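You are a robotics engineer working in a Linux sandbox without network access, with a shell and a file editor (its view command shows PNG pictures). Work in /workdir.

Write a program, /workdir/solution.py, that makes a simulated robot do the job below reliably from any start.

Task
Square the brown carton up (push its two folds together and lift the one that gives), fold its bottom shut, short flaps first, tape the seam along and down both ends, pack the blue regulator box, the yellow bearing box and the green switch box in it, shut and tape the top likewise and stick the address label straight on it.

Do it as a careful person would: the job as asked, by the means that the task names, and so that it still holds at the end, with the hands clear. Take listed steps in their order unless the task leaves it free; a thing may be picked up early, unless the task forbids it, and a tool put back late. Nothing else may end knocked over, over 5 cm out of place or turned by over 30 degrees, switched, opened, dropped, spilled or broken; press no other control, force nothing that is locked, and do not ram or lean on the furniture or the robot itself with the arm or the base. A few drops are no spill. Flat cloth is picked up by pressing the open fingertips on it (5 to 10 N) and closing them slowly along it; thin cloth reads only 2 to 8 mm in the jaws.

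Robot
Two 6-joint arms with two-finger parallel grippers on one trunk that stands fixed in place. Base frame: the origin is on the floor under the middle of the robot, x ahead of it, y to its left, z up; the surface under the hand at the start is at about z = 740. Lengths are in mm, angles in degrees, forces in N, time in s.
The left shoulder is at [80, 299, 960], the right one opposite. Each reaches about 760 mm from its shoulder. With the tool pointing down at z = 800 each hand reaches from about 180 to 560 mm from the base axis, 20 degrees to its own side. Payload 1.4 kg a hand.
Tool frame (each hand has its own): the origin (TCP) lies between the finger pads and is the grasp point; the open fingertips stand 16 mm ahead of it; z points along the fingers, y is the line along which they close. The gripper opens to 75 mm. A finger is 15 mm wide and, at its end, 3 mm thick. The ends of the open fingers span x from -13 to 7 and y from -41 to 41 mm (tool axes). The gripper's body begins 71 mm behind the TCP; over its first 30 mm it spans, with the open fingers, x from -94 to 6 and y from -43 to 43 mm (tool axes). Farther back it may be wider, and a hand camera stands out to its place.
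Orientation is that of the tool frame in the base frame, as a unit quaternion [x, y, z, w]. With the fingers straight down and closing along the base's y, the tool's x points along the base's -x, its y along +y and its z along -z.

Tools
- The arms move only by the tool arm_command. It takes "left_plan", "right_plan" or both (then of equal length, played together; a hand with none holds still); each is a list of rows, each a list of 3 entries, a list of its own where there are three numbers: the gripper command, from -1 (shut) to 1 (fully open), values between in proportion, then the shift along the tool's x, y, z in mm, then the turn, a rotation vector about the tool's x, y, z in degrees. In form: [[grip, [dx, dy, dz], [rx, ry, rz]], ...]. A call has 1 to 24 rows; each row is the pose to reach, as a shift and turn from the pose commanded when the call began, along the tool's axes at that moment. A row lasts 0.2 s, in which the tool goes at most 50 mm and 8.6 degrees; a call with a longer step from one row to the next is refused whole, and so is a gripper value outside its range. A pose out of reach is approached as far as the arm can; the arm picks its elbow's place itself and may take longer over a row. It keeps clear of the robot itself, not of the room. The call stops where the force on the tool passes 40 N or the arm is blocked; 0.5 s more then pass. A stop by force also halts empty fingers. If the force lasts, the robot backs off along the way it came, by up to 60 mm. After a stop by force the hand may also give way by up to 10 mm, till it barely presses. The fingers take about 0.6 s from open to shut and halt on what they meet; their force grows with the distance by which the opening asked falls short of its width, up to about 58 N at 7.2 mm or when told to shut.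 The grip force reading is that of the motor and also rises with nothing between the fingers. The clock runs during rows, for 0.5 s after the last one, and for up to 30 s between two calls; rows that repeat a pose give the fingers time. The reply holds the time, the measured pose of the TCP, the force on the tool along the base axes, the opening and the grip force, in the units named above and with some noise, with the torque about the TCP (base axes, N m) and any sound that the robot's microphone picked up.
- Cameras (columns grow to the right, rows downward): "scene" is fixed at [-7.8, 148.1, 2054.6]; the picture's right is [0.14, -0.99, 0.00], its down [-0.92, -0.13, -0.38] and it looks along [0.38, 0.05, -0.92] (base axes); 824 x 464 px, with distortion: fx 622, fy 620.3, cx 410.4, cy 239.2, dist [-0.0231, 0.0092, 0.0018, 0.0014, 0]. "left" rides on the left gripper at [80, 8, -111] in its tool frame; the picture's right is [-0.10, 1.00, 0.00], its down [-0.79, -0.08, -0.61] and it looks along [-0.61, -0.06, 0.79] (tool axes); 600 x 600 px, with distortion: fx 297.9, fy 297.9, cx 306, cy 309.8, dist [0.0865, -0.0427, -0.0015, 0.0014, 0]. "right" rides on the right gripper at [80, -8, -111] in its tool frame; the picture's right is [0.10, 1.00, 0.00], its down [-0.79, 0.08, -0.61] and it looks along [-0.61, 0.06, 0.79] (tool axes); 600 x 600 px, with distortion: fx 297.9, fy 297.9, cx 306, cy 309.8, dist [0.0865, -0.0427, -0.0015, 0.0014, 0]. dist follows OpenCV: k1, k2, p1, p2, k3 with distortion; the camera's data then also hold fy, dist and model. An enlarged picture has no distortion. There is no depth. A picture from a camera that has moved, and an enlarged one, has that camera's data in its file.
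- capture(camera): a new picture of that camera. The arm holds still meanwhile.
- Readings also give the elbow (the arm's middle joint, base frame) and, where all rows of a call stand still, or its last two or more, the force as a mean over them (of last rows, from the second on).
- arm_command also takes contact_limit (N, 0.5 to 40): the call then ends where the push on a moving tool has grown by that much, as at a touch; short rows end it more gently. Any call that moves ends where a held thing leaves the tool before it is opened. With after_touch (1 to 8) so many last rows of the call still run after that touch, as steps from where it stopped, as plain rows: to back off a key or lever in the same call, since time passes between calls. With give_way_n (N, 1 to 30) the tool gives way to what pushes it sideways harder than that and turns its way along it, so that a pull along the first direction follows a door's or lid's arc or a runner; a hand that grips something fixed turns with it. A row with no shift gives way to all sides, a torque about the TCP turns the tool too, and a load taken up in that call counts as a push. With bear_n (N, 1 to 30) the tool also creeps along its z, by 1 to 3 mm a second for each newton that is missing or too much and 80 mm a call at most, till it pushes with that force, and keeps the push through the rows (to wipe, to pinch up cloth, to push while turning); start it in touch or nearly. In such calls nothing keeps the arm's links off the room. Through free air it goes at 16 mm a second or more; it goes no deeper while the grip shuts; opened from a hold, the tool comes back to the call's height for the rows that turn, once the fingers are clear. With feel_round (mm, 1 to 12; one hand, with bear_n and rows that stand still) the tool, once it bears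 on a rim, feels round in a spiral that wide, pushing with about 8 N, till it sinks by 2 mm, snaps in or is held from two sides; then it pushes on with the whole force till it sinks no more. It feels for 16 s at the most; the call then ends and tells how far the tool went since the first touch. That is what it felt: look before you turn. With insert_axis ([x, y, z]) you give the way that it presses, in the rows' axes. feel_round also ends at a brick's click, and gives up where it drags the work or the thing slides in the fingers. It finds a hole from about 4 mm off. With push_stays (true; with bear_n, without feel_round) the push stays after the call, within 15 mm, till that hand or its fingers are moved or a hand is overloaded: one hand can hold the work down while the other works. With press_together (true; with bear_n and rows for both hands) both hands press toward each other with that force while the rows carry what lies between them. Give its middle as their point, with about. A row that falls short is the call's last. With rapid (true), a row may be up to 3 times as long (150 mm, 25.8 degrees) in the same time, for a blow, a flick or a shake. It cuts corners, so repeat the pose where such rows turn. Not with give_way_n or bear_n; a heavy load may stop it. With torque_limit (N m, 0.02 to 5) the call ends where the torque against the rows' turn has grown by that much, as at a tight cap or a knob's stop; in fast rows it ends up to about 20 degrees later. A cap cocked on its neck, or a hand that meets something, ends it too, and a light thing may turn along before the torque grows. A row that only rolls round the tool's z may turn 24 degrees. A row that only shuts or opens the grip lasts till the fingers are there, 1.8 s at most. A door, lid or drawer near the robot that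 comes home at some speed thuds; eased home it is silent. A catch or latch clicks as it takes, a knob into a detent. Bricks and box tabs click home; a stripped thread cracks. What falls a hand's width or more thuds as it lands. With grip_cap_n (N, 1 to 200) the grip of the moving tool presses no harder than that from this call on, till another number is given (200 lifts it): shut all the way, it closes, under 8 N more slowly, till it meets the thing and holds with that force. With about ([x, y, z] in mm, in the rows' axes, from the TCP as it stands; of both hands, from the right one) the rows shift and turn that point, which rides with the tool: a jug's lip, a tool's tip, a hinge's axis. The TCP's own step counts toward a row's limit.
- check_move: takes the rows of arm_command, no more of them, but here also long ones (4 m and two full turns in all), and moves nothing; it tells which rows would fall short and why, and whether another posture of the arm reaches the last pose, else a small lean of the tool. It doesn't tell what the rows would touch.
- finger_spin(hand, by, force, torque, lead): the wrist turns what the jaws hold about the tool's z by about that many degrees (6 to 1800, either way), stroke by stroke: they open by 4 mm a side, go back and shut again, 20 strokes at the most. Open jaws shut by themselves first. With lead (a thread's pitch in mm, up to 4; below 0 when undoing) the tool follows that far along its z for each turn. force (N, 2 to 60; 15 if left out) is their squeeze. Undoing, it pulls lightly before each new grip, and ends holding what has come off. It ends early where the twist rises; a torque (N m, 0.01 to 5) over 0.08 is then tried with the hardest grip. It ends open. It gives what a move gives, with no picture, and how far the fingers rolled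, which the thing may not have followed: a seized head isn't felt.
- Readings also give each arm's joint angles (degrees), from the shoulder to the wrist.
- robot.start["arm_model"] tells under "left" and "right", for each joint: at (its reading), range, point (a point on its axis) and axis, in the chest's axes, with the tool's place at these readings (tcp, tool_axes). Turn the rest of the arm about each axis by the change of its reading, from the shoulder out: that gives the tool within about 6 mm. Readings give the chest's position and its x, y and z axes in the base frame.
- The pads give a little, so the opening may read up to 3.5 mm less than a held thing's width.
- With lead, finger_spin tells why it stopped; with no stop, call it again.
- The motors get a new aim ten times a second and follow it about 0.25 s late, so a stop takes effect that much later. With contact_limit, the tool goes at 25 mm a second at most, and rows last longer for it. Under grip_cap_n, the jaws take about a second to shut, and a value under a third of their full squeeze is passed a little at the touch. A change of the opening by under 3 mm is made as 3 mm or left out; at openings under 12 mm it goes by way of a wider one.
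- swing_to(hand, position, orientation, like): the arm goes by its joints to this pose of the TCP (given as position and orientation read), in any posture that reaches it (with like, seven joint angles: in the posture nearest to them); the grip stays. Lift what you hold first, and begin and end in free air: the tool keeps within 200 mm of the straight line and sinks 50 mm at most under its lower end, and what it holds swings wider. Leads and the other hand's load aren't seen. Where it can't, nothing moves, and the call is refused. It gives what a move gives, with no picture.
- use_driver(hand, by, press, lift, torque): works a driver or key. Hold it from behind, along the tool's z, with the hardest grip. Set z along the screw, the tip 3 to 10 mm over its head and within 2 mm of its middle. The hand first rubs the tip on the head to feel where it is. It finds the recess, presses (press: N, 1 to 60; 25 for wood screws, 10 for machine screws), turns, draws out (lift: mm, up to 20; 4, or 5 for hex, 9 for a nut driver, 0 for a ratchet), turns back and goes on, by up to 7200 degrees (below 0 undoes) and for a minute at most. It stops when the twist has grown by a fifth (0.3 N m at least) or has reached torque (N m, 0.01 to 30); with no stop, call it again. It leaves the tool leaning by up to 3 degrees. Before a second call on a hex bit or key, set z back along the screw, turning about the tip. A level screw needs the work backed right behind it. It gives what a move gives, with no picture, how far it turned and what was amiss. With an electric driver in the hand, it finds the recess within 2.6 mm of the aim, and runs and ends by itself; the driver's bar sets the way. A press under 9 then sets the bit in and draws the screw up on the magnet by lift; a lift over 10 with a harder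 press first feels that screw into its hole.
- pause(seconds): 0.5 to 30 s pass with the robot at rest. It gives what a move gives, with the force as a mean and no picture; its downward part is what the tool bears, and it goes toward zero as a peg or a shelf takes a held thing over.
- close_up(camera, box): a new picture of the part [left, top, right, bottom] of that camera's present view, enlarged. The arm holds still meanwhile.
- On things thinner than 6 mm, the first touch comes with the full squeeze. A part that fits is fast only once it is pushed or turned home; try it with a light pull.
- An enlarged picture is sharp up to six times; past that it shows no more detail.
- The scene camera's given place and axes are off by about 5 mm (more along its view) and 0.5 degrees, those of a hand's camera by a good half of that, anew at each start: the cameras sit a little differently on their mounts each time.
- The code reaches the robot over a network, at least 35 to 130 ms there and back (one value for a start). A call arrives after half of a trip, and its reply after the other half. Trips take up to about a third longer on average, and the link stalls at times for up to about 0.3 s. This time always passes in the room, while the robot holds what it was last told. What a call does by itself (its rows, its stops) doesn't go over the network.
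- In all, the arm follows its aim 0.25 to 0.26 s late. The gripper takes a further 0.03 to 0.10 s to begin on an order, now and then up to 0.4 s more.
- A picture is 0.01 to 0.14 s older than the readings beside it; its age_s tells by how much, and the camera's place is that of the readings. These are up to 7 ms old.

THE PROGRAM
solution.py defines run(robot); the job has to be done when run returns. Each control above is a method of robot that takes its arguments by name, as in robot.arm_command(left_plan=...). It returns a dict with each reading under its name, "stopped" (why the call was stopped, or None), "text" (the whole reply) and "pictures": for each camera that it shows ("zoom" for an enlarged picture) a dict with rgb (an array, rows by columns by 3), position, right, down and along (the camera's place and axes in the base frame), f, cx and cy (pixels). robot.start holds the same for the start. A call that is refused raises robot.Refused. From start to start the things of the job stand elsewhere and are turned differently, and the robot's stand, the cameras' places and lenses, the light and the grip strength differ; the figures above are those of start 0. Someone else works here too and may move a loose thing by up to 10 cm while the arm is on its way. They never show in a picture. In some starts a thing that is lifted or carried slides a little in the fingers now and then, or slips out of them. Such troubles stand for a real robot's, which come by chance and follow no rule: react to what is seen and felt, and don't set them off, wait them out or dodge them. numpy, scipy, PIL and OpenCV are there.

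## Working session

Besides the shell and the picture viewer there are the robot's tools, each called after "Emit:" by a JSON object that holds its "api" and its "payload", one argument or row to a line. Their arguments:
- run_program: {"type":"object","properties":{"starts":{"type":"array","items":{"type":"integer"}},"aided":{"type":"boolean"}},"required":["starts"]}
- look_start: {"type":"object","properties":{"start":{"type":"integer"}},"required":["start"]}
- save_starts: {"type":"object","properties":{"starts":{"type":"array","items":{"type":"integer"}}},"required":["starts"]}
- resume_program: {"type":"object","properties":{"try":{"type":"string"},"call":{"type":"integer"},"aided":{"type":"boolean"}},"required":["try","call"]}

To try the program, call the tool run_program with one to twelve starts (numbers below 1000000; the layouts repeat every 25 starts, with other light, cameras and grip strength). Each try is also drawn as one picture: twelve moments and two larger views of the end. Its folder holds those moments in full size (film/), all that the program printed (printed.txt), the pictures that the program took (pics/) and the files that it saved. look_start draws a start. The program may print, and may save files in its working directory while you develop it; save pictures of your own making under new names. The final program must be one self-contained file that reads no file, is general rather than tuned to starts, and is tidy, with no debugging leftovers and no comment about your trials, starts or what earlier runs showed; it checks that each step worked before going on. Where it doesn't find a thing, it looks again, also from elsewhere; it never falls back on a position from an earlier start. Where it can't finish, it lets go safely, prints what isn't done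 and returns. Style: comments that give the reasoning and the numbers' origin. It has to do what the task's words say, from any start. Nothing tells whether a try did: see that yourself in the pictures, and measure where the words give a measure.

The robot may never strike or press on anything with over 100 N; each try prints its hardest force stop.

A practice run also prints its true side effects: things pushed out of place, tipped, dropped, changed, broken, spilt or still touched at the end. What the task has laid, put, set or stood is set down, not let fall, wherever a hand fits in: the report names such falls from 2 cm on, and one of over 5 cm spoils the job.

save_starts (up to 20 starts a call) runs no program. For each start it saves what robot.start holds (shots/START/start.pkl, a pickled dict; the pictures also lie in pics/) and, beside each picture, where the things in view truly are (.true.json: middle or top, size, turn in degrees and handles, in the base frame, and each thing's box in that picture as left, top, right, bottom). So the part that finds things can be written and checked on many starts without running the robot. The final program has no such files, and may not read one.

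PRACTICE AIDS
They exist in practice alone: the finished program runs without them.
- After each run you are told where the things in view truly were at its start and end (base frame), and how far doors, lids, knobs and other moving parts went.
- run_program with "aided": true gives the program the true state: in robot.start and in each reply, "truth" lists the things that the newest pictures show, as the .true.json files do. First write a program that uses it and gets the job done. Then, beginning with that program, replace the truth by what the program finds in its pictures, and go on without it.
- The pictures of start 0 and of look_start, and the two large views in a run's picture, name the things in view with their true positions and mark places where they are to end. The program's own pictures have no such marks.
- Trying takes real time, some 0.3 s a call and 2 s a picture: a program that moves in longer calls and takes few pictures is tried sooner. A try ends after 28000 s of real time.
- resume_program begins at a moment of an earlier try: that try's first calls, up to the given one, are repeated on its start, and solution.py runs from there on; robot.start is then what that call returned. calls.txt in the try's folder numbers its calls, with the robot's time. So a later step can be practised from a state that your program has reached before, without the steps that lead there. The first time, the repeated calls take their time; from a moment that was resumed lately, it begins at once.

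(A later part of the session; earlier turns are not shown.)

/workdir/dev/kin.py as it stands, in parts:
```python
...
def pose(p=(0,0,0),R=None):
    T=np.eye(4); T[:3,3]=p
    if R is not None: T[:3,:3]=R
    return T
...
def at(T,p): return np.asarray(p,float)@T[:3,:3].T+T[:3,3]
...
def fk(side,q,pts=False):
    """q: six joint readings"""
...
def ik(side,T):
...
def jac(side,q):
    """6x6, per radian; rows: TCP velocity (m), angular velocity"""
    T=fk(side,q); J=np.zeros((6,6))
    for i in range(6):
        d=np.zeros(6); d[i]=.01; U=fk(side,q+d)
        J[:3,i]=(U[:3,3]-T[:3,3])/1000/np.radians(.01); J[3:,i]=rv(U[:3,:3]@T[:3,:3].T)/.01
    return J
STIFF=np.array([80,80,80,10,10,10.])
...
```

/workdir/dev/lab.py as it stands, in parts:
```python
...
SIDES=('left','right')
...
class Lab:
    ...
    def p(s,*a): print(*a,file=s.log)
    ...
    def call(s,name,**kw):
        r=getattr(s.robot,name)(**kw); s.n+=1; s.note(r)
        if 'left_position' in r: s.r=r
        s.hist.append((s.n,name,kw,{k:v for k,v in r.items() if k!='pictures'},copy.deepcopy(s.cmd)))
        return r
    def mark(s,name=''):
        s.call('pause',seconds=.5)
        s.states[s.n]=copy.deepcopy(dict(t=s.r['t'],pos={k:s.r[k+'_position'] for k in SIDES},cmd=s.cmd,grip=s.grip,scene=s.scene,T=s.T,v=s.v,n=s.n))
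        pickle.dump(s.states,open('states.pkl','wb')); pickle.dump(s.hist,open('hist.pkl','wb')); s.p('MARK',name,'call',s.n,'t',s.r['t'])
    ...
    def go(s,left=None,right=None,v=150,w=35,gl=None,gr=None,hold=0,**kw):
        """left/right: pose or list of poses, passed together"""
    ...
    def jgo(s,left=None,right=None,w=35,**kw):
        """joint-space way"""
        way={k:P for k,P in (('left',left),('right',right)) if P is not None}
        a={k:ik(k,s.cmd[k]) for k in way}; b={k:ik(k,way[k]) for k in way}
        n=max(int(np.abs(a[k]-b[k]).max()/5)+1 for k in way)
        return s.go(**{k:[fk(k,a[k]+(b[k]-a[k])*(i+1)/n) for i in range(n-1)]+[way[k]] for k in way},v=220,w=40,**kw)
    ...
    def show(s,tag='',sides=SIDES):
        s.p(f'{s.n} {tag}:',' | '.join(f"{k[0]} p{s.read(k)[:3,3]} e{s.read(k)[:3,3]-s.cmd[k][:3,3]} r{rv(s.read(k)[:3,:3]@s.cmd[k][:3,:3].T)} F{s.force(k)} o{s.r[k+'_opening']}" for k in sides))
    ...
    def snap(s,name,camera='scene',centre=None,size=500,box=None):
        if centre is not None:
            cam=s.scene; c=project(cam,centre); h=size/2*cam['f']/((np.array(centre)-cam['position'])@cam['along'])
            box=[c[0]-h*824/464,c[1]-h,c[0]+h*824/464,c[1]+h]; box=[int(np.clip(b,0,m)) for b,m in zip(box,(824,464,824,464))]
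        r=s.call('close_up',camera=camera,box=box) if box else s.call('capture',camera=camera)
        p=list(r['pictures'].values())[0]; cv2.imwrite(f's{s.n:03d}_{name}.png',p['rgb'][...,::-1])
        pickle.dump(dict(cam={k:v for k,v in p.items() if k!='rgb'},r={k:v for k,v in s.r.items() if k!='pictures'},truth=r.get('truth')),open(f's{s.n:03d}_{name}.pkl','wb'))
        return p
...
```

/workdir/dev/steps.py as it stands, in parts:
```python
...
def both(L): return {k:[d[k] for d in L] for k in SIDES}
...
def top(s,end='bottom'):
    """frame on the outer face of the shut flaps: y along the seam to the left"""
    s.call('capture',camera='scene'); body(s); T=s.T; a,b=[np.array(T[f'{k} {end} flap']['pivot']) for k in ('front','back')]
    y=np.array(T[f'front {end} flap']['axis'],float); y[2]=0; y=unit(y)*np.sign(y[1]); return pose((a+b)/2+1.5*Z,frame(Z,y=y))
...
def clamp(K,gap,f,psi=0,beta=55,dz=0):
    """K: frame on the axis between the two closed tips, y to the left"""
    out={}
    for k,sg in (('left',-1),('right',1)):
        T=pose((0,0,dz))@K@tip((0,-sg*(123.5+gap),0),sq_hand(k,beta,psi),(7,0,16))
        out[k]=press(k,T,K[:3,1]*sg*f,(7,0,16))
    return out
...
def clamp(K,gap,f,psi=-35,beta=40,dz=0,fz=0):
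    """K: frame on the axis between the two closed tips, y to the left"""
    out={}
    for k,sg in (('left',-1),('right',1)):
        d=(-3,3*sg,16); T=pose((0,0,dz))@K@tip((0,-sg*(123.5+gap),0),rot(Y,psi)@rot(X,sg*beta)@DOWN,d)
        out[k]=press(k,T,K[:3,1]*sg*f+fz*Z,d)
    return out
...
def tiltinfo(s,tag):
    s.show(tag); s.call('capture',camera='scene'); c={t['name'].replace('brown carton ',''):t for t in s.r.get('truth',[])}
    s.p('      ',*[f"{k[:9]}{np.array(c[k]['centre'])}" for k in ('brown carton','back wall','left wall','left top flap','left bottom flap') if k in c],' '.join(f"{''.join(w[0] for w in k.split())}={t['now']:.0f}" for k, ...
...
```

Emit:
{"api": "run_program", "payload": {
  "starts": [0,3,7]
}}

```text
start 0: the program ran to its end; ended at 129 s after 36 calls; force stops 0; side effects: none; picture: runs/052_start0/film.png
truly, at the start (base frame, mm): blue regulator box middle [582.0, 418.0, 760.0], turned 102.0 degrees; brown carton inside top [410.0, 175.0, 828.0], turned -90.0 degrees; yellow bearing box middle [358.0, 490.0, 755.0], turned -133.0 degrees; green switch box middle [677.0, 339.0, 757.0], turned 87.0 degrees; address label middle [690.0, -60.0, 815.0], turned -90.0 degrees; brown carton back bottom flap middle [361.0, 5.0, 752.0], turned to 0.0 degrees (shut 90.0, open 0.0); brown carton back wall middle [455.0, 5.0, 752.0], turned to 178.0 degrees (shut 90.0, open 0.0); brown carton left bottom flap middle [365.0, 210.0, 749.0], turned to 0.0 degrees (shut 90.0, open 0.0); brown carton front bottom flap middle [361.0, 175.0, 742.0], turned to 0.0 degrees (shut 90.0, open 0.0); brown carton left wall middle [455.0, 210.0, 749.0], turned to 2.0 degrees (shut 90.0, open 0.0); brown carton back top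 flap middle [549.0, 5.0, 752.0], turned to 0.0 degrees (shut 90.0, open 0.0); red tape gun middle [499.0, -246.0, 769.0], turned 10.0 degrees; brown carton left top flap middle [545.0, 210.0, 749.0], turned to 0.0 degrees (shut 90.0, open 0.0); brown carton front top flap middle [549.0, 175.0, 742.0], turned to 0.0 degrees (shut 90.0, open 0.0)
truly, at the end (base frame, mm): blue regulator box middle [582.0, 418.0, 760.0], turned 102.0 degrees; brown carton inside top [410.0, 175.0, 828.0], turned -90.0 degrees; yellow bearing box middle [358.0, 490.0, 755.0], turned -133.0 degrees; green switch box middle [677.0, 339.0, 757.0], turned 87.0 degrees; address label middle [690.0, -60.0, 815.0], turned -90.0 degrees; brown carton left bottom flap middle [365.0, 210.0, 749.0], turned to 0.0 degrees (shut 90.0, open 0.0); brown carton front bottom flap middle [361.0, 175.0, 742.0], turned to 0.0 degrees (shut 90.0, open 0.0); red tape gun middle [499.0, -246.0, 769.0], turned 10.0 degrees; brown carton left wall middle [455.0, 210.0, 749.0], turned to 2.0 degrees (shut 90.0, open 0.0); brown carton left top flap middle [545.0, 210.0, 749.0], turned to 0.0 degrees (shut 90.0, open 0.0); brown carton back bottom flap middle [361.0, 5.0, 752.0], turned to 0.0 degrees (shut 90.0, open 0.0); brown carton front top flap middle [549.0, 175.0, 742.0], turned to 0.0 degrees (shut 90.0, open 0.0); brown carton right wall middle [455.0, -30.0, 745.0], turned to 2.0 degrees (shut 90.0, open 0.0); brown carton back wall middle [455.0, 5.0, 752.0], turned to 178.0 degrees (shut 90.0, open 0.0); brown carton right top flap middle [545.0, -30.0, 745.0], turned to -0.0 degrees (shut 90.0, open 0.0); brown carton back top flap middle [549.0, 5.0, 752.0], turned to 0.0 degrees (shut 90.0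, open 0.0)
truly, parts that move: brown carton back bottom flap turns from 90 (shut) to 0 (open) degrees: 0 at the start, 0 to 0 on the way, 0 at the end; brown carton back wall turns from 90 (shut) to 0 (open) degrees: 178 at the start, 178 to 178 on the way, 178 at the end; brown carton left bottom flap turns from 90 (shut) to 0 (open) degrees: 0 at the start, 0 to 0 on the way, 0 at the end; brown carton front bottom flap turns from 90 (shut) to 0 (open) degrees: 0 at the start, 0 to 0 on the way, 0 at the end; brown carton left wall turns from 90 (shut) to 0 (open) degrees: 2 at the start, 2 to 2 on the way, 2 at the end; brown carton back top flap turns from 90 (shut) to 0 (open) degrees: 0 at the start, 0 to 0 on the way, 0 at the end; brown carton left top flap turns from 90 (shut) to 0 (open) degrees: 0 at the start, 0 to 0 on the way, 0 at the end; brown carton front top flap turns from 90 (shut) to 0 (open) degrees: 0 at the start, 0 to 0 on the way, 0 at the end

start 3: the program ran to its end; ended at 129 s after 36 calls; force stops 0; side effects: none; picture: runs/052_start3/film.png
truly, at the start (base frame, mm): brown carton middle [405.0, 175.0, 742.0], turned -90.0 degrees; blue regulator box middle [434.0, 361.0, 760.0], turned -102.0 degrees; brown carton inside top [360.0, 175.0, 828.0], turned -90.0 degrees; yellow bearing box middle [611.0, 244.0, 755.0], turned 71.0 degrees; green switch box middle [613.0, 419.0, 757.0], turned 91.0 degrees; address label middle [640.0, -60.0, 815.0], turned -90.0 degrees; brown carton back bottom flap middle [311.0, 5.0, 752.0], turned to 0.0 degrees (shut 90.0, open 0.0); brown carton left bottom flap middle [315.0, 210.0, 749.0], turned to 0.0 degrees (shut 90.0, open 0.0); brown carton front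 bottom flap middle [311.0, 175.0, 742.0], turned to 0.0 degrees (shut 90.0, open 0.0); brown carton left wall middle [405.0, 210.0, 749.0], turned to 2.0 degrees (shut 90.0, open 0.0); brown carton back wall middle [405.0, 5.0, 752.0], turned to 178.0 degrees (shut 90.0, open 0.0); brown carton left top flap middle [495.0, 210.0, 749.0], turned to 0.0 degrees (shut 90.0, open 0.0); brown carton back top flap middle [499.0, 5.0, 752.0], turned to 0.0 degrees (shut 90.0, open 0.0); brown carton front top flap middle [499.0, 175.0, 742.0], turned to 0.0 degrees (shut 90.0, open 0.0); red tape gun middle [449.0, -246.0, 769.0], turned 10.0 degrees; label feeder middle [666.0, -60.0, 777.0], turned -90.0 degrees
truly, at the end (base frame, mm): brown carton middle [405.0, 175.0, 742.0], turned -90.0 degrees; blue regulator box middle [434.0, 361.0, 760.0], turned -102.0 degrees; brown carton inside top [360.0, 175.0, 828.0], turned -90.0 degrees; yellow bearing box middle [611.0, 244.0, 755.0], turned 71.0 degrees; green switch box middle [613.0, 419.0, 757.0], turned 91.0 degrees; address label middle [640.0, -60.0, 815.0], turned -90.0 degrees; brown carton left bottom flap middle [315.0, 210.0, 749.0], turned to 0.0 degrees (shut 90.0, open 0.0); brown carton front bottom flap middle [311.0, 175.0, 742.0], turned to 0.0 degrees (shut 90.0, open 0.0); brown carton left wall middle [405.0, 210.0, 749.0], turned to 2.0 degrees (shut 90.0, open 0.0); red tape gun middle [449.0, -246.0, 769.0], turned 10.0 degrees; brown carton left top flap middle [495.0, 210.0, 749.0], turned to 0.0 degrees (shut 90.0, open 0.0); brown carton back bottom flap middle [311.0, 5.0, 752.0], turned to 0.0 degrees (shut 90.0, open 0.0); brown carton back wall middle [405.0, 5.0, 752.0], turned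 to 178.0 degrees (shut 90.0, open 0.0); brown carton right top flap middle [495.0, -30.0, 745.0], turned to -0.0 degrees (shut 90.0, open 0.0); brown carton back top flap middle [499.0, 5.0, 752.0], turned to 0.0 degrees (shut 90.0, open 0.0); label feeder middle [666.0, -60.0, 777.0], turned -90.0 degrees
truly, parts that move: brown carton back bottom flap turns from 90 (shut) to 0 (open) degrees: 0 at the start, 0 to 0 on the way, 0 at the end; brown carton left bottom flap turns from 90 (shut) to 0 (open) degrees: 0 at the start, 0 to 0 on the way, 0 at the end; brown carton front bottom flap turns from 90 (shut) to 0 (open) degrees: 0 at the start, 0 to 0 on the way, 0 at the end; brown carton left wall turns from 90 (shut) to 0 (open) degrees: 2 at the start, 2 to 2 on the way, 2 at the end; brown carton back wall turns from 90 (shut) to 0 (open) degrees: 178 at the start, 178 to 178 on the way, 178 at the end; brown carton left top flap turns from 90 (shut) to 0 (open) degrees: 0 at the start, 0 to 0 on the way, 0 at the end; brown carton back top flap turns from 90 (shut) to 0 (open) degrees: 0 at the start, 0 to 0 on the way, 0 at the end; brown carton front top flap turns from 90 (shut) to 0 (open) degrees: 0 at the start, 0 to 0 on the way, 0 at the end

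start 7: the program ran to its end; ended at 131 s after 36 calls; force stops 0; side effects: none; picture: runs/052_start7/film.png
truly, at the start (base frame, mm): blue regulator box middle [384.0, 498.0, 760.0], turned 164.0 degrees; brown carton inside top [460.0, 225.0, 828.0], turned -90.0 degrees; yellow bearing box middle [699.0, 312.0, 755.0], turned -110.0 degrees; green switch box middle [715.0, 176.0, 757.0], turned -180.0 degrees; address label middle [740.0, -10.0, 815.0], turned -90.0 degrees; brown carton back bottom flap middle [411.0, 55.0, 752.0], turned to 0.0 degrees (shut 90.0, open 0.0); brown carton right bottom flap middle [415.0, 20.0, 745.0], turned to -0.0 degrees (shut 90.0, open 0.0); brown carton left bottom flap middle [415.0, 260.0, 749.0], turned to 0.0 degrees (shut 90.0, open 0.0); brown carton front bottom flap middle [411.0, 225.0, 742.0], turned to 0.0 degrees (shut 90.0, open 0.0); brown carton back wall middle [505.0, 55.0, 752.0], turned to 178.0 degrees (shut 90.0, open 0.0); brown carton left wall middle [505.0, 260.0, 749.0], turned to 2.0 degrees (shut 90.0, open 0.0); brown carton back top flap middle [599.0, 55.0, 752.0], turned to 0.0 degrees (shut 90.0, open 0.0); brown carton left top flap middle [595.0, 260.0, 749.0], turned to 0.0 degrees (shut 90.0, open 0.0); red tape gun middle [549.0, -196.0, 769.0], turned 10.0 degrees; brown carton front top flap middle [599.0, 225.0, 742.0], turned to 0.0 degrees (shut 90.0, open 0.0)
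truly, at the end (base frame, mm): blue regulator box middle [384.0, 498.0, 760.0], turned 164.0 degrees; brown carton inside top [460.0, 225.0, 828.0], turned -90.0 degrees; yellow bearing box middle [699.0, 312.0, 755.0], turned -110.0 degrees; green switch box middle [715.0, 176.0, 757.0], turned -180.0 degrees; address label middle [740.0, -10.0, 815.0], turned -90.0 degrees; brown carton left bottom flap middle [415.0, 260.0, 749.0], turned to 0.0 degrees (shut 90.0, open 0.0); brown carton front bottom flap middle [411.0, 225.0, 742.0], turned to 0.0 degrees (shut 90.0, open 0.0); red tape gun middle [549.0, -196.0, 769.0], turned 10.0 degrees; brown carton left wall middle [505.0, 260.0, 749.0], turned to 2.0 degrees (shut 90.0, open 0.0); brown carton back bottom flap middle [411.0, 55.0, 752.0], turned to 0.0 degrees (shut 90.0, open 0.0); brown carton right bottom flap middle [415.0, 20.0, 745.0], turned to -0.0 degrees (shut 90.0, open 0.0); brown carton back wall middle [505.0, 55.0, 752.0], turned to 178.0 degrees (shut 90.0, open 0.0); brown carton left top flap middle [595.0, 260.0, 749.0], turned to 0.0 degrees (shut 90.0, open 0.0); brown carton front top flap middle [599.0, 225.0, 742.0], turned to 0.0 degrees (shut 90.0, open 0.0); brown carton right wall middle [505.0, 20.0, 745.0], turned to 2.0 degrees (shut 90.0, open 0.0); brown carton back top flap middle [599.0, 55.0, 752.0], turned to 0.0 degrees (shut 90.0, open 0.0)
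truly, parts that move: brown carton back bottom flap turns from 90 (shut) to 0 (open) degrees: 0 at the start, 0 to 0 on the way, 0 at the end; brown carton right bottom flap turns from 90 (shut) to 0 (open) degrees: -0 at the start, -0 to -0 on the way, -0 at the end; brown carton left bottom flap turns from 90 (shut) to 0 (open) degrees: 0 at the start, 0 to 0 on the way, 0 at the end; brown carton front bottom flap turns from 90 (shut) to 0 (open) degrees: 0 at the start, 0 to 0 on the way, 0 at the end; brown carton back wall turns from 90 (shut) to 0 (open) degrees: 178 at the start, 178 to 178 on the way, 178 at the end; brown carton left wall turns from 90 (shut) to 0 (open) degrees: 2 at the start, 2 to 2 on the way, 2 at the end; brown carton back top flap turns from 90 (shut) to 0 (open) degrees: 0 at the start, 0 to 0 on the way, 0 at the end; brown carton left top flap turns from 90 (shut) to 0 (open) degrees: 0 at the start, 0 to 0 on the way, 0 at the end
```

```bash
cd /workdir; cat runs/052_start0/log.txt | cut -c1-200; cat > dev/t_sag.py <<'E'
from lab import *
np.set_printoptions(precision=2,suppress=True,linewidth=170)
for st in (0,3,7):
    D=pickle.load(open(f'/workdir/runs/052_start{st}/sag.pkl','rb'))
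    for k in SIDES:
        a,c,b=[np.array([d[k][i] for d in D]) for i in range(3)]
        e=b-c; print(st,k,'raw rms',e.std(0),'mean',e.mean(0), 'tcp rms',np.std([fk(k,q)[:3,3]-fk(k,p)[:3,3] for q,p in zip(b,c)],0))
        G=[]
        for q in c:
            T=fk(k,q); J=jac(k,q); G.append(J.T@np.r_[-Z,np.cross((at(T,(-44,0,-100))-T[:3,3])/1000,-Z)]/STIFF*57.3)
        G=np.array(G)
        for j in range(6):
            m=np.abs(c[:,j]-a[:,j])>2; A=np.column_stack([np.sign(c[:,j]-a[:,j]),G[:,j],np.ones(len(c))])[m]
            x=np.linalg.lstsq(A,e[m,j],rcond=None)[0]; r=e[m,j]-A@x
            print('    J',j,x,'res',round(r.std(),2),round(np.abs(r).max(),2),'Gsd',G[:,j].std().round(2))
E
cd dev; python t_sag.py
```

```text
[0.0, 0.0, 0.0, 0.1, 0.0, 0.0] [0.0, 0.0, 0.0, 0.0, 0.0, 0.0]
[0.0, 0.0, 0.0, 0.0, 0.0, 0.0] [0.0, -0.1, 0.1, 0.0, 0.0, 0.1]
[0.0, 0.0, 0.1, 0.0, 0.0, 0.2] [0.0, 0.1, 0.0, 0.0, 0.0, 0.0]
[0.0, 0.0, 0.1, 0.0, 0.0, 0.0] [0.0, 0.0, 0.0, 0.0, 0.0, 0.0]
[0.0, 0.1, -0.1, 0.0, 0.0, 0.0] [0.1, -0.2, 0.2, -0.1, 0.0, 0.0]
[0.1, 0.0, 0.0, 0.1, 0.0, 0.1] [0.0, 0.0, -0.1, 0.0, 0.0, 0.0]
0 left raw rms [0.25 0.46 0.56 0.48 0.4  0.37] mean [-0.09 -0.29  0.31 -0.04 -0.02 -0.06] tcp rms [1.76 1.   1.63]
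    J 0 [-2.32e-01 -2.70e+12 -5.29e-02] res 0.12 0.26 Gsd 0.0
    J 1 [-0.44 -0.06 -0.23] res 0.18 0.35 Gsd 0.05
    J 2 [-0.5   1.35 -0.05] res 0.29 0.71 Gsd 0.02
    J 3 [-0.39 -0.28  0.03] res 0.32 0.87 Gsd 0.19
    J 4 [-0.36  0.09 -0.01] res 0.17 0.32 Gsd 0.16
    J 5 [-0.29 19.65 -0.08] res 0.23 0.5 Gsd 0.0
0 right raw rms [0.24 0.44 0.55 0.45 0.38 0.3 ] mean [ 0.02 -0.24  0.08  0.23  0.15  0.03] tcp rms [1.29 1.06 1.89]
    J 0 [-2.15e-01 -2.19e+11  1.13e-02] res 0.11 0.23 Gsd 0.0
    J 1 [-0.35 -1.83  0.15] res 0.21 0.39 Gsd 0.05
    J 2 [-0.52  1.39 -0.18] res 0.25 0.55 Gsd 0.02
    J 3 [-0.37 -0.38  0.36] res 0.3 0.77 Gsd 0.17
    J 4 [-0.29  0.53  0.09] res 0.14 0.32 Gsd 0.17
    J 5 [ -0.24 102.25   0.08] res 0.17 0.39 Gsd 0.0
3 left raw rms [0.22 0.52 0.61 0.54 0.36 0.34] mean [-0.02 -0.24  0.19  0.21  0.03 -0.02] tcp rms [1.66 1.06 1.56]
    J 0 [-1.90e-01  1.63e+12  9.76e-03] res 0.1 0.22 Gsd 0.0
    J 1 [-0.51  1.11 -0.42] res 0.24 0.49 Gsd 0.05
    J 2 [-0.56  0.33  0.06] res 0.28 0.79 Gsd 0.02
    J 3 [-0.49 -0.31  0.26] res 0.3 0.63 Gsd 0.19
    J 4 [-0.26  0.79  0.01] res 0.11 0.32 Gsd 0.16
    J 5 [-0.29 55.63 -0.04] res 0.15 0.36 Gsd 0.0
3 right raw rms [0.27 0.37 0.5  0.41 0.39 0.28] mean [-0.06 -0.21  0.05  0.09  0.03 -0.1 ] tcp rms [1.3  1.12 1.78]
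    J 0 [-2.10e-01  9.60e+10 -7.61e-02] res 0.17 0.57 Gsd 0.0
    J 1 [-0.28 -1.62  0.14] res 0.2 0.43 Gsd 0.05
    J 2 [-0.48  4.73 -0.99] res 0.26 0.7 Gsd 0.02
    J 3 [-0.35 -0.42  0.21] res 0.28 0.53 Gsd 0.17
    J 4 [-0.32  0.23 -0.03] res 0.17 0.5 Gsd 0.17
    J 5 [ -0.25 -32.47  -0.06] res 0.17 0.41 Gsd 0.0
7 left raw rms [0.27 0.51 0.49 0.43 0.46 0.34] mean [-0.06 -0.17  0.11  0.13  0.02  0.06] tcp rms [1.51 1.02 1.69]
    J 0 [-2.04e-01 -2.53e+12 -3.44e-02] res 0.19 0.46 Gsd 0.0
    J 1 [-0.46 -0.33 -0.02] res 0.22 0.47 Gsd 0.05
    J 2 [-0.41 -1.36  0.39] res 0.25 0.57 Gsd 0.02
    J 3 [-0.31  0.28 -0.02] res 0.28 0.66 Gsd 0.19
    J 4 [-0.35  0.62  0.01] res 0.2 0.53 Gsd 0.16
    J 5 [ -0.29 -63.85   0.04] res 0.18 0.37 Gsd 0.0
7 right raw rms [0.26 0.46 0.52 0.45 0.41 0.34] mean [-0.03 -0.23  0.24 -0.07  0.   -0.1 ] tcp rms [1.44 1.47 1.6 ]
    J 0 [-1.89e-01  3.05e+11 -5.48e-02] res 0.16 0.34 Gsd 0.0
    J 1 [-0.4  -0.53 -0.08] res 0.22 0.44 Gsd 0.05
    J 2 [-0.47 -0.19  0.36] res 0.27 0.51 Gsd 0.02
    J 3 [-0.43 -0.4   0.05] res 0.24 0.59 Gsd 0.17
    J 4 [-0.36  0.33 -0.06] res 0.14 0.29 Gsd 0.17
    J 5 [-0.25 38.03 -0.05] res 0.24 0.67 Gsd 0.0
```

```bash
cd /workdir; cat > dev/t_hist.py <<'E'
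from lab import *
import sys
H=pickle.load(open(glob.glob(f'/workdir/runs/{sys.argv[1]}*/hist.pkl')[0],'rb')); sides=sys.argv[2].split(',')
lo,hi=(int(sys.argv[3]),int(sys.argv[4])) if len(sys.argv)>3 else (0,9999)
for i,(n,name,kw,r,cmd0) in enumerate(H):
    if name!='arm_command' or not lo<=n<=hi: continue
    for k in sides:
        if k+'_plan' not in kw: continue
        x=kw[k+'_plan'][-1]; T=cmd0[k]@pose(x[1],Rot.from_rotvec(np.radians(x[2])).as_matrix()); q=np.delete(r[k+'_joint angles'],2); c=ik(k,T)
        print(n,k[0],len(kw[k+'_plan']),'cmd',c,'d',c-ik(k,cmd0[k]),'err',q-c,np.array(r[k+'_position'])-T[:3,3])
E
cd dev; python t_hist.py 051 left; python t_hist.py 051 right
```

```text
255 l 6 cmd [ 11.3 -19.2 135.3  20.7  59.3  14. ] d [ -3.5 -20.4  28.4 -16.3 -13.7   0.6] err [-0.2  0.7 -1.6  4.5  0.5 -1.4] [-5.6  4.1 -2.4]
256 l 5 cmd [ 13.7  -1.1 153.5 -16.6  61.   16. ] d [  2.4  18.1  18.2 -37.3   1.6   2. ] err [-1.  -2.3 -0.7  6.1 -0.6 -2.3] [-8.   7.   2.5]
257 l 1 cmd [ 16.5  -0.2 153.  -18.   62.9  18.2] d [ 2.8  0.9 -0.5 -1.4  2.   2.2] err [-1.1 -2.2 -0.1  5.7 -0.7 -2.1] [-10.3   8.1  -0.2]
258 l 1 cmd [ 17.4   2.2 153.  -23.7  63.7  20.2] d [ 1.   2.4  0.  -5.6  0.8  2. ] err [-1.  -2.5  0.1  5.4 -0.7 -2.2] [-8.5  8.3  0.7]
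261 l 3 cmd [ 19.2   0.3 152.1 -20.8  60.8  20.5] d [ 1.8 -1.9 -0.9  2.8 -3.   0.4] err [-1.2 -1.5  0.8  5.9  0.9 -2.3] [-13.1  15.3 -11.1]
263 l 4 cmd [ 19.2  -9.2 146.7  -6.5  60.6  20.6] d [ 0.  -9.5 -5.4 14.4 -0.2  0.1] err [-1.3 -0.8  0.4  6.2  1.1 -2.4] [-12.2  16.  -14.3]
265 l 4 cmd [ 19.2 -14.1 141.3   3.6  60.5  20.7] d [-0.  -4.9 -5.4 10.1 -0.1  0. ] err [-1.2  0.2 -0.3  5.9  1.9 -2.5] [ -7.5  16.  -15.4]
267 l 2 cmd [ 19.2 -15.7 138.7   7.6  60.4  20.7] d [-0.  -1.5 -2.6  4.  -0.   0. ] err [-1.1  0.5 -0.5  6.3  2.2 -2.4] [ -7.7  16.2 -16.5]
270 l 3 cmd [ 19.2 -12.1 143.9  -0.1  60.8  20.5] d [-0.   3.6  5.2 -7.7  0.3 -0.1] err [-0.5 -1.1 -1.1  5.1 -0.3 -1.6] [-6.9  5.5  1.1]
272 l 4 cmd [ 16.2  -1.9 136.5  -0.8  58.6  18. ] d [-3.  10.2 -7.4 -0.7 -2.1 -2.6] err [-0.2 -0.8 -0.2  4.5  0.4 -1.8] [-9.7  5.7 -4.5]
274 l 4 cmd [ 14.    8.2 129.6  -2.8  57.   16.1] d [-2.1 10.1 -6.9 -2.1 -1.6 -1.9] err [ 0.1 -0.9  0.6  3.7  0.7 -1.1] [-12.2   4.8  -6.7]
276 l 4 cmd [ 12.7  18.  125.2  -7.6  56.   14.9] d [-1.3  9.8 -4.3 -4.8 -1.  -1.2] err [-0.  -0.7  1.2  3.2  0.4 -1.3] [-14.    5.2  -8.9]
278 l 4 cmd [ 12.3  25.7 124.5 -15.   55.4  14.6] d [-0.4  7.7 -0.8 -7.4 -0.6 -0.4] err [-0.1 -0.9  1.1  3.8  0.6 -1.7] [-14.6   5.9  -7.5]
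281 l 3 cmd [  7.   25.  125.7 -11.8  56.4  10.2] d [-5.3 -0.7  1.2  3.2  1.  -4.4] err [-0.1 -0.3  0.2  3.   0.2 -1.7] [-9.7  2.5 -5.6]
282 l 5 cmd [  4.5   9.1 111.9  19.2  54.9   8. ] d [ -2.4 -15.9 -13.8  31.   -1.6  -2.2] err [ 0.3  1.  -0.8  3.6  1.1 -1.5] [ -6.9   1.9 -10.2]
255 r 6 cmd [  2.3 -10.6 127.4  29.   49.3  -1.2] d [ -9.  -11.1  19.9  -9.1 -21.7 -11.6] err [ 0.2 -0.1 -0.4  0.8  0.3 -0.2] [-0.9  0.5  1.1]
256 r 5 cmd [  4.5   4.5 145.4  -5.6  50.6   1.1] d [  2.2  15.1  18.  -34.6   1.3   2.4] err [-0.3 -1.1  0.   0.5 -0.5 -0.8] [ 1.  -0.8  4.9]
259 r 1 cmd [  7.1   4.5 145.8  -7.7  52.2   3.9] d [ 2.7  0.   0.4 -2.1  1.6  2.7] err [-0.2 -1.   0.   0.8 -0.5 -0.8] [-0.5 -0.7  4.1]
260 r 1 cmd [  7.4   5.5 145.8  -8.5  52.7   4.4] d [ 0.2  1.  -0.  -0.7  0.5  0.6] err [-0.4 -0.7  0.1  0.5 -0.8 -0.7] [-0.7 -0.8  2.8]
261 r 3 cmd [ 10.    4.6 145.8  -9.6  49.4   6.5] d [ 2.6 -0.9  0.1 -1.1 -3.2  2.1] err [-0.5 -0.3  0.4  0.5  1.6 -0.9] [ 1.  -6.4 -4.3]
263 r 4 cmd [ 10.   -3.7 140.6   3.4  49.2   6.6] d [-0.  -8.3 -5.2 13.  -0.3  0.1] err [-0.6 -0.3  1.2  0.4  1.8 -1.1] [-2.1 -7.8 -8.3]
265 r 4 cmd [ 10.   -8.2 135.4  12.9  49.    6.6] d [ 0.  -4.5 -5.2  9.4 -0.2  0. ] err [-0.5 -0.2  0.9  0.7  2.1 -1.1] [-1.2 -8.1 -8.9]
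267 r 2 cmd [ 10.   -9.6 132.9  16.7  49.    6.6] d [ 0.  -1.4 -2.5  3.9 -0.1  0. ] err [-0.5 -0.1  0.7  1.3  2.2 -1.1] [-1.8 -8.5 -9.6]
270 r 3 cmd [ 10.   -6.3 137.9   9.3  49.4   6.5] d [-0.   3.3  5.  -7.4  0.5 -0.1] err [-0.2 -1.1 -0.5  0.8 -0.3 -0.6] [ 1.6 -0.5  7.3]
272 r 4 cmd [  9.4   3.7 129.6   8.6  49.2   5.7] d [-0.6 10.  -8.3 -0.7 -0.2 -0.8] err [ 0.1 -1.9  0.5 -1.  -1.9  0.1] [-0.9  4.7 12.7]
274 r 4 cmd [  9.   13.6 121.9   6.9  48.9   5.1] d [-0.4  9.9 -7.8 -1.7 -0.3 -0.5] err [ 0.3 -1.8 -0.2 -2.4 -1.5  0.2] [ 6.7  6.3 18.1]
276 r 4 cmd [  8.7  23.  117.    2.6  48.7   4.8] d [-0.2  9.4 -4.9 -4.2 -0.2 -0.3] err [ 0.3 -0.9  0.9 -1.  -0.3 -0. ] [-1.4  2.3  3.2]
278 r 4 cmd [  8.7  30.1 116.   -4.   48.3   4.8] d [-0.1  7.1 -0.9 -6.7 -0.3 -0.1] err [ 0.  -1.2  0.9  0.9 -0.  -0.6] [-5.1 -0.8  2.4]
281 r 3 cmd [  3.4  30.1 115.5  -0.6  50.   -0. ] d [-5.3  0.  -0.5  3.4  1.7 -4.8] err [ 0.3 -1.   0.6 -0.1 -0.6 -0.4] [-2.   3.8  5.1]
282 r 5 cmd [  1.2  17.1 100.7  28.8  48.7  -2.5] d [ -2.2 -13.  -14.8  29.4  -1.3  -2.4] err [ 0.4  0.1  0.8 -0.1  0.4 -0. ] [-3.3  2.7 -5.1]
```

```bash
cd /workdir/dev; python t_hist.py 047 left; echo; python t_hist.py 050 left; echo; python t_hist.py 046 left
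```

```text
153 l 14 cmd [ 33.   18.2  74.2  62.1  70.  -35.7] d [ 10.9  32.5 -53.8  45.7  -7.2 -67.6] err [-0.2  0.6 -0.   2.  -0.1 -0.6] [-4.8  4.8 -6. ]
154 l 1 cmd [ 33.5  20.7  75.5  61.   72.2 -36.1] d [ 0.5  2.5  1.3 -1.1  2.2 -0.4] err [ 0.   0.1 -0.4  2.4 -0.3 -0.2] [-7.3  3.4 -1. ]
155 l 1 cmd [ 33.4  20.5  76.   58.6  72.4 -35.9] d [-0.1 -0.2  0.5 -2.4  0.2  0.2] err [ 0.1  0.3 -0.5  2.5 -0.5 -0.4] [-7.6  2.2 -2.4]
156 l 2 cmd [ 34.2  22.4  76.9  59.9  74.  -36. ] d [ 0.9  1.9  0.9  1.3  1.6 -0.1] err [-0.  -0.2 -0.7  1.3 -0.4 -0.6] [-2.2  1.   4.3]
158 l 3 cmd [ 34.9  24.9  78.9  60.2  75.9 -35.8] d [0.7 2.5 2.  0.4 1.9 0.2] err [-0.1 -1.3 -1.1  0.1 -0.5 -0.7] [ 3.9 -3.1 14.6]
159 l 3 cmd [ 35.3  27.8  80.6  61.4  77.4 -35.7] d [0.4 2.8 1.8 1.1 1.5 0.1] err [-0.1 -2.7 -0.9 -2.  -1.3 -0.8] [  9.6 -10.9  23.6]
160 l 3 cmd [ 35.7  30.9  82.3  62.   78.9 -35.6] d [0.4 3.1 1.7 0.6 1.5 0.1] err [-0.1 -4.5 -2.2 -2.7 -1.5 -0.9] [ 19.1 -17.8  40.6]
161 l 2 cmd [ 36.   32.4  82.9  61.8  79.6 -35.5] d [ 0.3  1.5  0.6 -0.2  0.7  0.1] err [-0.1 -5.9 -3.  -2.2 -1.7 -0.8] [ 21.7 -20.2  52.5]
177 l 13 cmd [ 32.6  17.2  83.1  58.9  73.  -37.4] d [ -3.4 -15.3   0.1  -2.9  -6.6  -1.9] err [ 0.4  1.7 -0.6  2.   0.4 -0.2] [ -5.    1.5 -10.3]
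178 l 16 cmd [-46.8  -7.8 107.2  60.7  87.7  -6.4] d [-79.5 -24.9  24.1   1.8  14.6  31. ] err [ 1.5  1.7 -4.3  3.   2.3 -0.5] [ 3.8  3.9 12.1]
201 l 16 cmd [ 30.6  12.2 110.5  30.5  73.3 -23.8] d [ 77.5  20.    3.3 -30.3 -14.3 -17.4] err [-0.3 -0.5  0.5  2.7  0.2 -0.9] [-9.5  8.6 -3.2]

179 l 11 cmd [ 32.6  17.2  83.1  58.9  73.  -37.4] d [ -3.4 -15.3   0.1  -2.9  -6.6  -1.9] err [ 0.7  1.7 -0.5  2.5  0.5 -0.3] [ -7.9   1.5 -11.6]
180 l 12 cmd [-24.2  -3.6 103.4  60.2  88.6  -3.9] d [-56.8 -20.7  20.4   1.3  15.5  33.5] err [ 0.4  2.4 -3.9  3.   1.6 -1.5] [2.3 5.2 6. ]
197 l 17 cmd [ 28.5  -2.1 108.8  40.5  87.5  42.4] d [ 52.7   1.5   5.3 -19.7  -1.1  46.3] err [-0.5  0.4 -1.1  3.2 -0.  -1.2] [-4.7  6.9 -1.2]
198 l 3 cmd [ 29.1   2.1 122.1  23.   87.9  42.9] d [  0.6   4.2  13.3 -17.5   0.3   0.5] err [-0.3 -0.6 -0.6  3.5 -0.3 -1. ] [-7.4  6.4  0.7]
199 l 6 cmd [ 32.2   5.1 118.1  19.7  87.1  45.7] d [ 3.   3.1 -4.  -3.3 -0.8  2.8] err [-0.5 -0.5  1.1  4.4  0.8 -1.4] [-14.9  16.3 -12.4]
200 l 18 cmd [ 14.8  43.3  70.2  47.2  36.4 -41.6] d [-17.4  38.2 -47.9  27.5 -50.7 -87.3] err [-1.1 -0.3  0.   0.2  3.5 -1.9] [ 8.8 14.9 -4.9]
201 l 3 cmd [ 11.9  47.5  62.   49.9  38.5 -45. ] d [-2.9  4.2 -8.2  2.8  2.  -3.3] err [ 0.2 -0.   0.7  2.7  1.1 -1.4] [-9.9  3.4 -7.3]
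202 l 3 cmd [ 11.4  51.   38.6  70.4  38.3 -45.6] d [ -0.4   3.5 -23.5  20.5  -0.1  -0.6] err [ 0.4  0.4  0.3  2.1  1.3 -1.1] [-7.1  0.9 -8.7]
204 l 24 cmd [ 35.   -4.2 109.7  46.9  94.4  70. ] d [ 23.6 -55.2  71.1 -23.5  56.1 115.6] err [-0.4  1.3 -1.4  3.2 -0.6 -1.2] [-4.6  4.8 -4.5]
205 l 3 cmd [ 35.3  -0.1 123.1  29.4  94.6  70.3] d [  0.3   4.1  13.5 -17.5   0.1   0.2] err [-0.3 -0.7 -0.4  3.4 -0.7 -1.2] [-8.4  6.8  0.7]
206 l 6 cmd [ 36.5   3.9 118.1  25.1  94.3  71.9] d [ 1.2  4.  -5.1 -4.3 -0.3  1.6] err [-0.2 -0.4  1.   5.   0.  -1.1] [-18.3  15.8 -14. ]
207 l 18 cmd [ 18.1  36.9  81.5  38.4  37.7 -36.8] d [ -18.4   33.   -36.6   13.3  -56.6 -108.7] err [-1.1 -0.4  0.2  0.5  3.6 -2. ] [ 9.4 15.3 -5. ]
208 l 3 cmd [ 15.   40.3  75.   40.6  39.7 -40.3] d [-3.1  3.4 -6.5  2.2  2.  -3.5] err [ 0.3  0.2  0.1  2.9  1.2 -1.2] [-8.6  3.2 -7.2]
209 l 3 cmd [ 14.6  40.3  57.9  58.3  39.5 -41. ] d [ -0.5  -0.  -17.2  17.7  -0.2  -0.7] err [ 0.5  0.9 -1.1  3.2  1.4 -0.8] [-6.9  0.2 -7. ]
213 l 10 cmd [40.2  9.6 93.1 50.8 87.1 -5.7] d [ 25.7 -30.7  35.3  -7.5  47.7  35.3] err [-0.3  1.3 -0.8  2.6 -0.8 -1.1] [-4.6  4.2 -6.6]
214 l 10 cmd [40.6 20.8 97.7 54.  88.2 -5.7] d [ 0.4 11.2  4.6  3.2  1.   0.1] err [ 0.  -4.8 -3.2 -2.1 -0.7 -0.7] [ 20.9 -20.   42.6]
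228 l 10 cmd [39.9  5.3 98.  50.2 87.  -6. ] d [ -0.7 -15.5   0.2  -3.8  -1.2  -0.3] err [ 0.3  1.4 -1.1  2.5 -0.1 -0.3] [-4.8  1.8 -5.2]
229 l 13 cmd [-24.2  -3.6 103.4  60.2  88.6  -3.9] d [-64.1  -8.9   5.5  10.    1.6   2.1] err [ 0.9  2.  -3.   2.5  2.  -1. ] [2.2 2.7 4. ]
246 l 16 cmd [ 35.9 -11.4 115.7  49.   95.2  75.6] d [ 60.1  -7.8  12.3 -11.2   6.6  79.6] err [-0.3  1.2 -1.7  3.4 -0.7 -1.1] [-5.1  4.5 -1.7]
247 l 3 cmd [ 36.1  -7.4 129.8  30.9  95.3  75.8] d [  0.2   4.   14.  -18.    0.1   0.2] err [-0.1 -0.5 -0.8  3.4 -0.6 -0.9] [-7.5  4.9  1.4]
248 l 6 cmd [ 37.   -3.1 125.   25.9  95.2  77.3] d [ 0.8  4.3 -4.8 -5.  -0.1  1.4] err [-0.2 -0.4  0.7  5.5 -0.3 -1.3] [-19.6  15.4 -13.3]
249 l 9 cmd [ 20.    6.3 118.9  17.2  72.4  17.8] d [-17.    9.4  -6.1  -8.7 -22.8 -59.5] err [-0.2 -0.5  0.5  4.6  2.  -1.3] [-14.1  13.3  -9.8]
250 l 3 cmd [ 15.7   5.2 120.3  19.4  73.5  14.2] d [-4.3 -1.1  1.4  2.2  1.1 -3.6] err [-0.   0.6 -0.6  2.7  0.4 -0.9] [-6.2  3.  -4.7]
251 l 3 cmd [ 14.8   1.3 106.9  37.   73.   13.4] d [ -0.9  -4.  -13.4  17.6  -0.5  -0.7] err [ 0.2  1.  -0.2  2.5  0.7 -0.6] [ -7.    3.2 -10.4]

143 l 9 cmd [ -0.6 -22.2 136.   25.1  56.4  10.2] d [ -9.5 -14.3  33.3 -40.4 -36.6   1.8] err [-0.3  1.1 -2.5  5.2  1.  -2.4] [-4.6  5.1 -0.6]
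144 l 4 cmd [  2.  -11.8 151.7  -2.3  58.1  12.5] d [  2.6  10.4  15.8 -27.4   1.7   2.3] err [-0.9 -1.7 -1.6  6.6 -0.2 -2.8] [-7.9  5.9  3.7]
145 l 5 cmd [  8.8 -10.2 150.9  -7.2  60.   18.3] d [ 6.8  1.5 -0.8 -4.8  1.8  5.8] err [-1.  -1.4 -0.7  6.3  0.1 -2.8] [-10.4   9.1  -3.8]
146 l 7 cmd [ 28.2   2.6 140.4 -16.9  79.5  36.2] d [ 19.3  12.8 -10.5  -9.7  19.5  17.9] err [-0.8 -1.5  1.3  5.1 -0.2 -1.4] [-15.5  14.6 -13.4]
147 l 3 cmd [ 23.7  -0.9 144.6 -13.8  78.4  33.1] d [-4.5 -3.5  4.2  3.1 -1.  -3.1] err [ 0.1 -1.1  0.2  3.3 -0.  -1. ] [-9.3  4.6 -4.6]
148 l 4 cmd [ 22.1 -14.3 128.   16.4  77.2  32. ] d [ -1.7 -13.4 -16.6  30.2  -1.3  -1.1] err [ 0.3  0.3 -0.1  3.   0.3 -0.8] [-8.3  2.6 -9.7]
```

```bash
cd /workdir
cat >> dev/steps.py <<'E'
def sync(s,k,T=None):
    T=s.cmd[k] if T is None else T; t=s.r['t']
    r=s.call('swing_to',hand=k,position=T[:3,3].tolist(),orientation=Rot.from_matrix(T[:3,:3]).as_quat().tolist(),like=s.r[k+'_joint angles']); s.cmd[k]=T
    s.p('   sync',k,round(s.r['t']-t,1),r['stopped'],r['text'][:100].replace('\n',' / ')); s.show('synced',[k])
def flip(s,S,f=4.5,beta=40):
    B=pose(np.r_[S[:2,3],740],S[:3,:3])
    def c(x,z,gap=0,f=f,w=0,psi=-30,dz=0): return clamp(B@pose((x,0,z)),gap,f,psi=psi,beta=beta,dz=dz,fz=w)
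    s.jgo(**c(-52,125,30,0,dz=100),gl=-1,gr=-1); s.go(**c(-52,125,15,0))
    s.go(**both([c(-52,125,0,0),c(-52,125)]),v=50); tiltinfo(s,'clamped')
    for x,z,w in ((-52,170,.5),(-40,188,.5),(10,185,.5),(40,165,.5),(35,140,0)):
        s.go(**c(x,z,w=w),v=60); tiltinfo(s,f'{x},{z}')
    s.go(**c(35,140,15,0),v=80); s.go(**c(1,97,15,0)); tiltinfo(s,'lying')
    s.go(**both([c(1,97,0,0),c(1,97)]),v=50); tiltinfo(s,'clamped')
    for x,z,w in ((1,122,.5),(10,137,.5),(45,132,.5),(55,115,.5),(40,97,0),(9,97,0)):
        s.go(**c(x,z,w=w),v=60); tiltinfo(s,f'{x},{z}')
    s.go(**c(9,97,25,0),v=80); s.go(**c(9,97,40,0,dz=130))
E
cat > solution.py <<'E'
import sys; sys.path.insert(0,'/workdir/dev')
from steps import *
def run(robot):
    s=Lab(robot); S=top(s); sync(s,'left'); sync(s,'right')
    flip(s,S); tiltinfo(s,'end'); s.mark('flipped')
    s.jgo(left=pose((330,330,1030),FWD),right=pose((330,-300,1030),FWD)); s.snap('all')
    for k,t in s.T.items(): s.p(k,t)
    s.mark('clear')
E
```

```text
(no output)
```

Emit:
{"api": "resume_program", "payload": {
  "try": "050_start0",
  "call": 253,
  "aided": true
}}

```text
start 0: the program ran to its end; ended at 476 s after 41 calls; force stops 0; side effects: none; picture: runs/053_start0/film.png
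truly, at the start (base frame, mm): blue regulator box middle [582.0, 418.0, 760.0], turned 102.0 degrees; brown carton inside top [410.0, 175.0, 828.0], turned -90.0 degrees; yellow bearing box middle [358.0, 490.0, 755.0], turned -133.0 degrees; green switch box middle [677.0, 339.0, 757.0], turned 87.0 degrees; address label middle [690.0, -60.0, 815.0], turned -90.0 degrees; brown carton back bottom flap middle [361.0, 5.0, 752.0], turned to 0.0 degrees (shut 90.0, open 0.0); brown carton back wall middle [455.0, 5.0, 752.0], turned to 178.0 degrees (shut 90.0, open 0.0); brown carton left bottom flap middle [365.0, 210.0, 749.0], turned to 0.0 degrees (shut 90.0, open 0.0); brown carton front bottom flap middle [361.0, 175.0, 742.0], turned to 0.0 degrees (shut 90.0, open 0.0); brown carton left wall middle [455.0, 210.0, 749.0], turned to 2.0 degrees (shut 90.0, open 0.0); brown carton back top flap middle [549.0, 5.0, 752.0], turned to 0.0 degrees (shut 90.0, open 0.0); red tape gun middle [499.0, -246.0, 769.0], turned 10.0 degrees; brown carton left top flap middle [545.0, 210.0, 749.0], turned to 0.0 degrees (shut 90.0, open 0.0); brown carton front top flap middle [549.0, 175.0, 742.0], turned to 0.0 degrees (shut 90.0, open 0.0)
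truly, at the end (base frame, mm): brown carton middle [422.0, -13.0, 742.0], turned 93.0 degrees; blue regulator box middle [582.0, 418.0, 760.0], turned 102.0 degrees; yellow bearing box middle [358.0, 490.0, 755.0], turned -133.0 degrees; green switch box middle [677.0, 339.0, 757.0], turned 87.0 degrees; address label middle [690.0, -60.0, 815.0], turned -90.0 degrees; brown carton left top flap middle [339.0, -138.0, 829.0], turned to 1.4 degrees (shut 90.0, open 0.0); brown carton left wall middle [428.0, -134.0, 829.0], turned to 89.7 degrees (shut 90.0, open 0.0); brown carton back top flap middle [328.0, -17.0, 915.0], turned to 1.1 degrees (shut 90.0, open 0.0); brown carton right top flap middle [326.0, 104.0, 828.0], turned to 0.5 degrees (shut 90.0, open 0.0); brown carton right wall middle [415.0, 109.0, 829.0], turned to 89.7 degrees (shut 90.0, open 0.0); brown carton back wall middle [422.0, -12.0, 915.0], turned to 90.3 degrees (shut 90.0, open 0.0); red tape gun middle [428.0, -461.0, 769.0], turned -92.0 degrees; brown carton right bottom flap middle [464.0, 69.0, 829.0], turned to 89.9 degrees (shut 90.0, open 0.0); brown carton back bottom flap middle [472.0, -9.0, 872.0], turned to 90.0 degrees (shut 90.0, open 0.0); brown carton front top flap middle [328.0, -18.0, 743.0], turned to 1.2 degrees (shut 90.0, open 0.0); brown carton front bottom flap middle [472.0, -10.0, 785.0], turned to 90.2 degrees (shut 90.0, open 0.0)
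truly, parts that move: brown carton back bottom flap turns from 90 (shut) to 0 (open) degrees: 0 at the start, 0 to 90.1 on the way, 90 at the end; brown carton back wall turns from 90 (shut) to 0 (open) degrees: 178 at the start, 90.3 to 178 on the way, 90.3 at the end; brown carton left bottom flap turns from 90 (shut) to 0 (open) degrees: 0 at the start, 0 to 90 on the way, 89.9 at the end; brown carton front bottom flap turns from 90 (shut) to 0 (open) degrees: 0 at the start, 0 to 90.2 on the way, 90.2 at the end; brown carton left wall turns from 90 (shut) to 0 (open) degrees: 2 at the start, 2 to 89.7 on the way, 89.7 at the end; brown carton back top flap turns from 90 (shut) to 0 (open) degrees: 0 at the start, 0 to 1.1 on the way, 1.1 at the end; brown carton left top flap turns from 90 (shut) to 0 (open) degrees: 0 at the start, 0 to 3.1 on the way, 1.4 at the end; brown carton front top flap turns from 90 (shut) to 0 (open) degrees: 0 at the start, 0 to 1.2 on the way, 1.2 at the end
```

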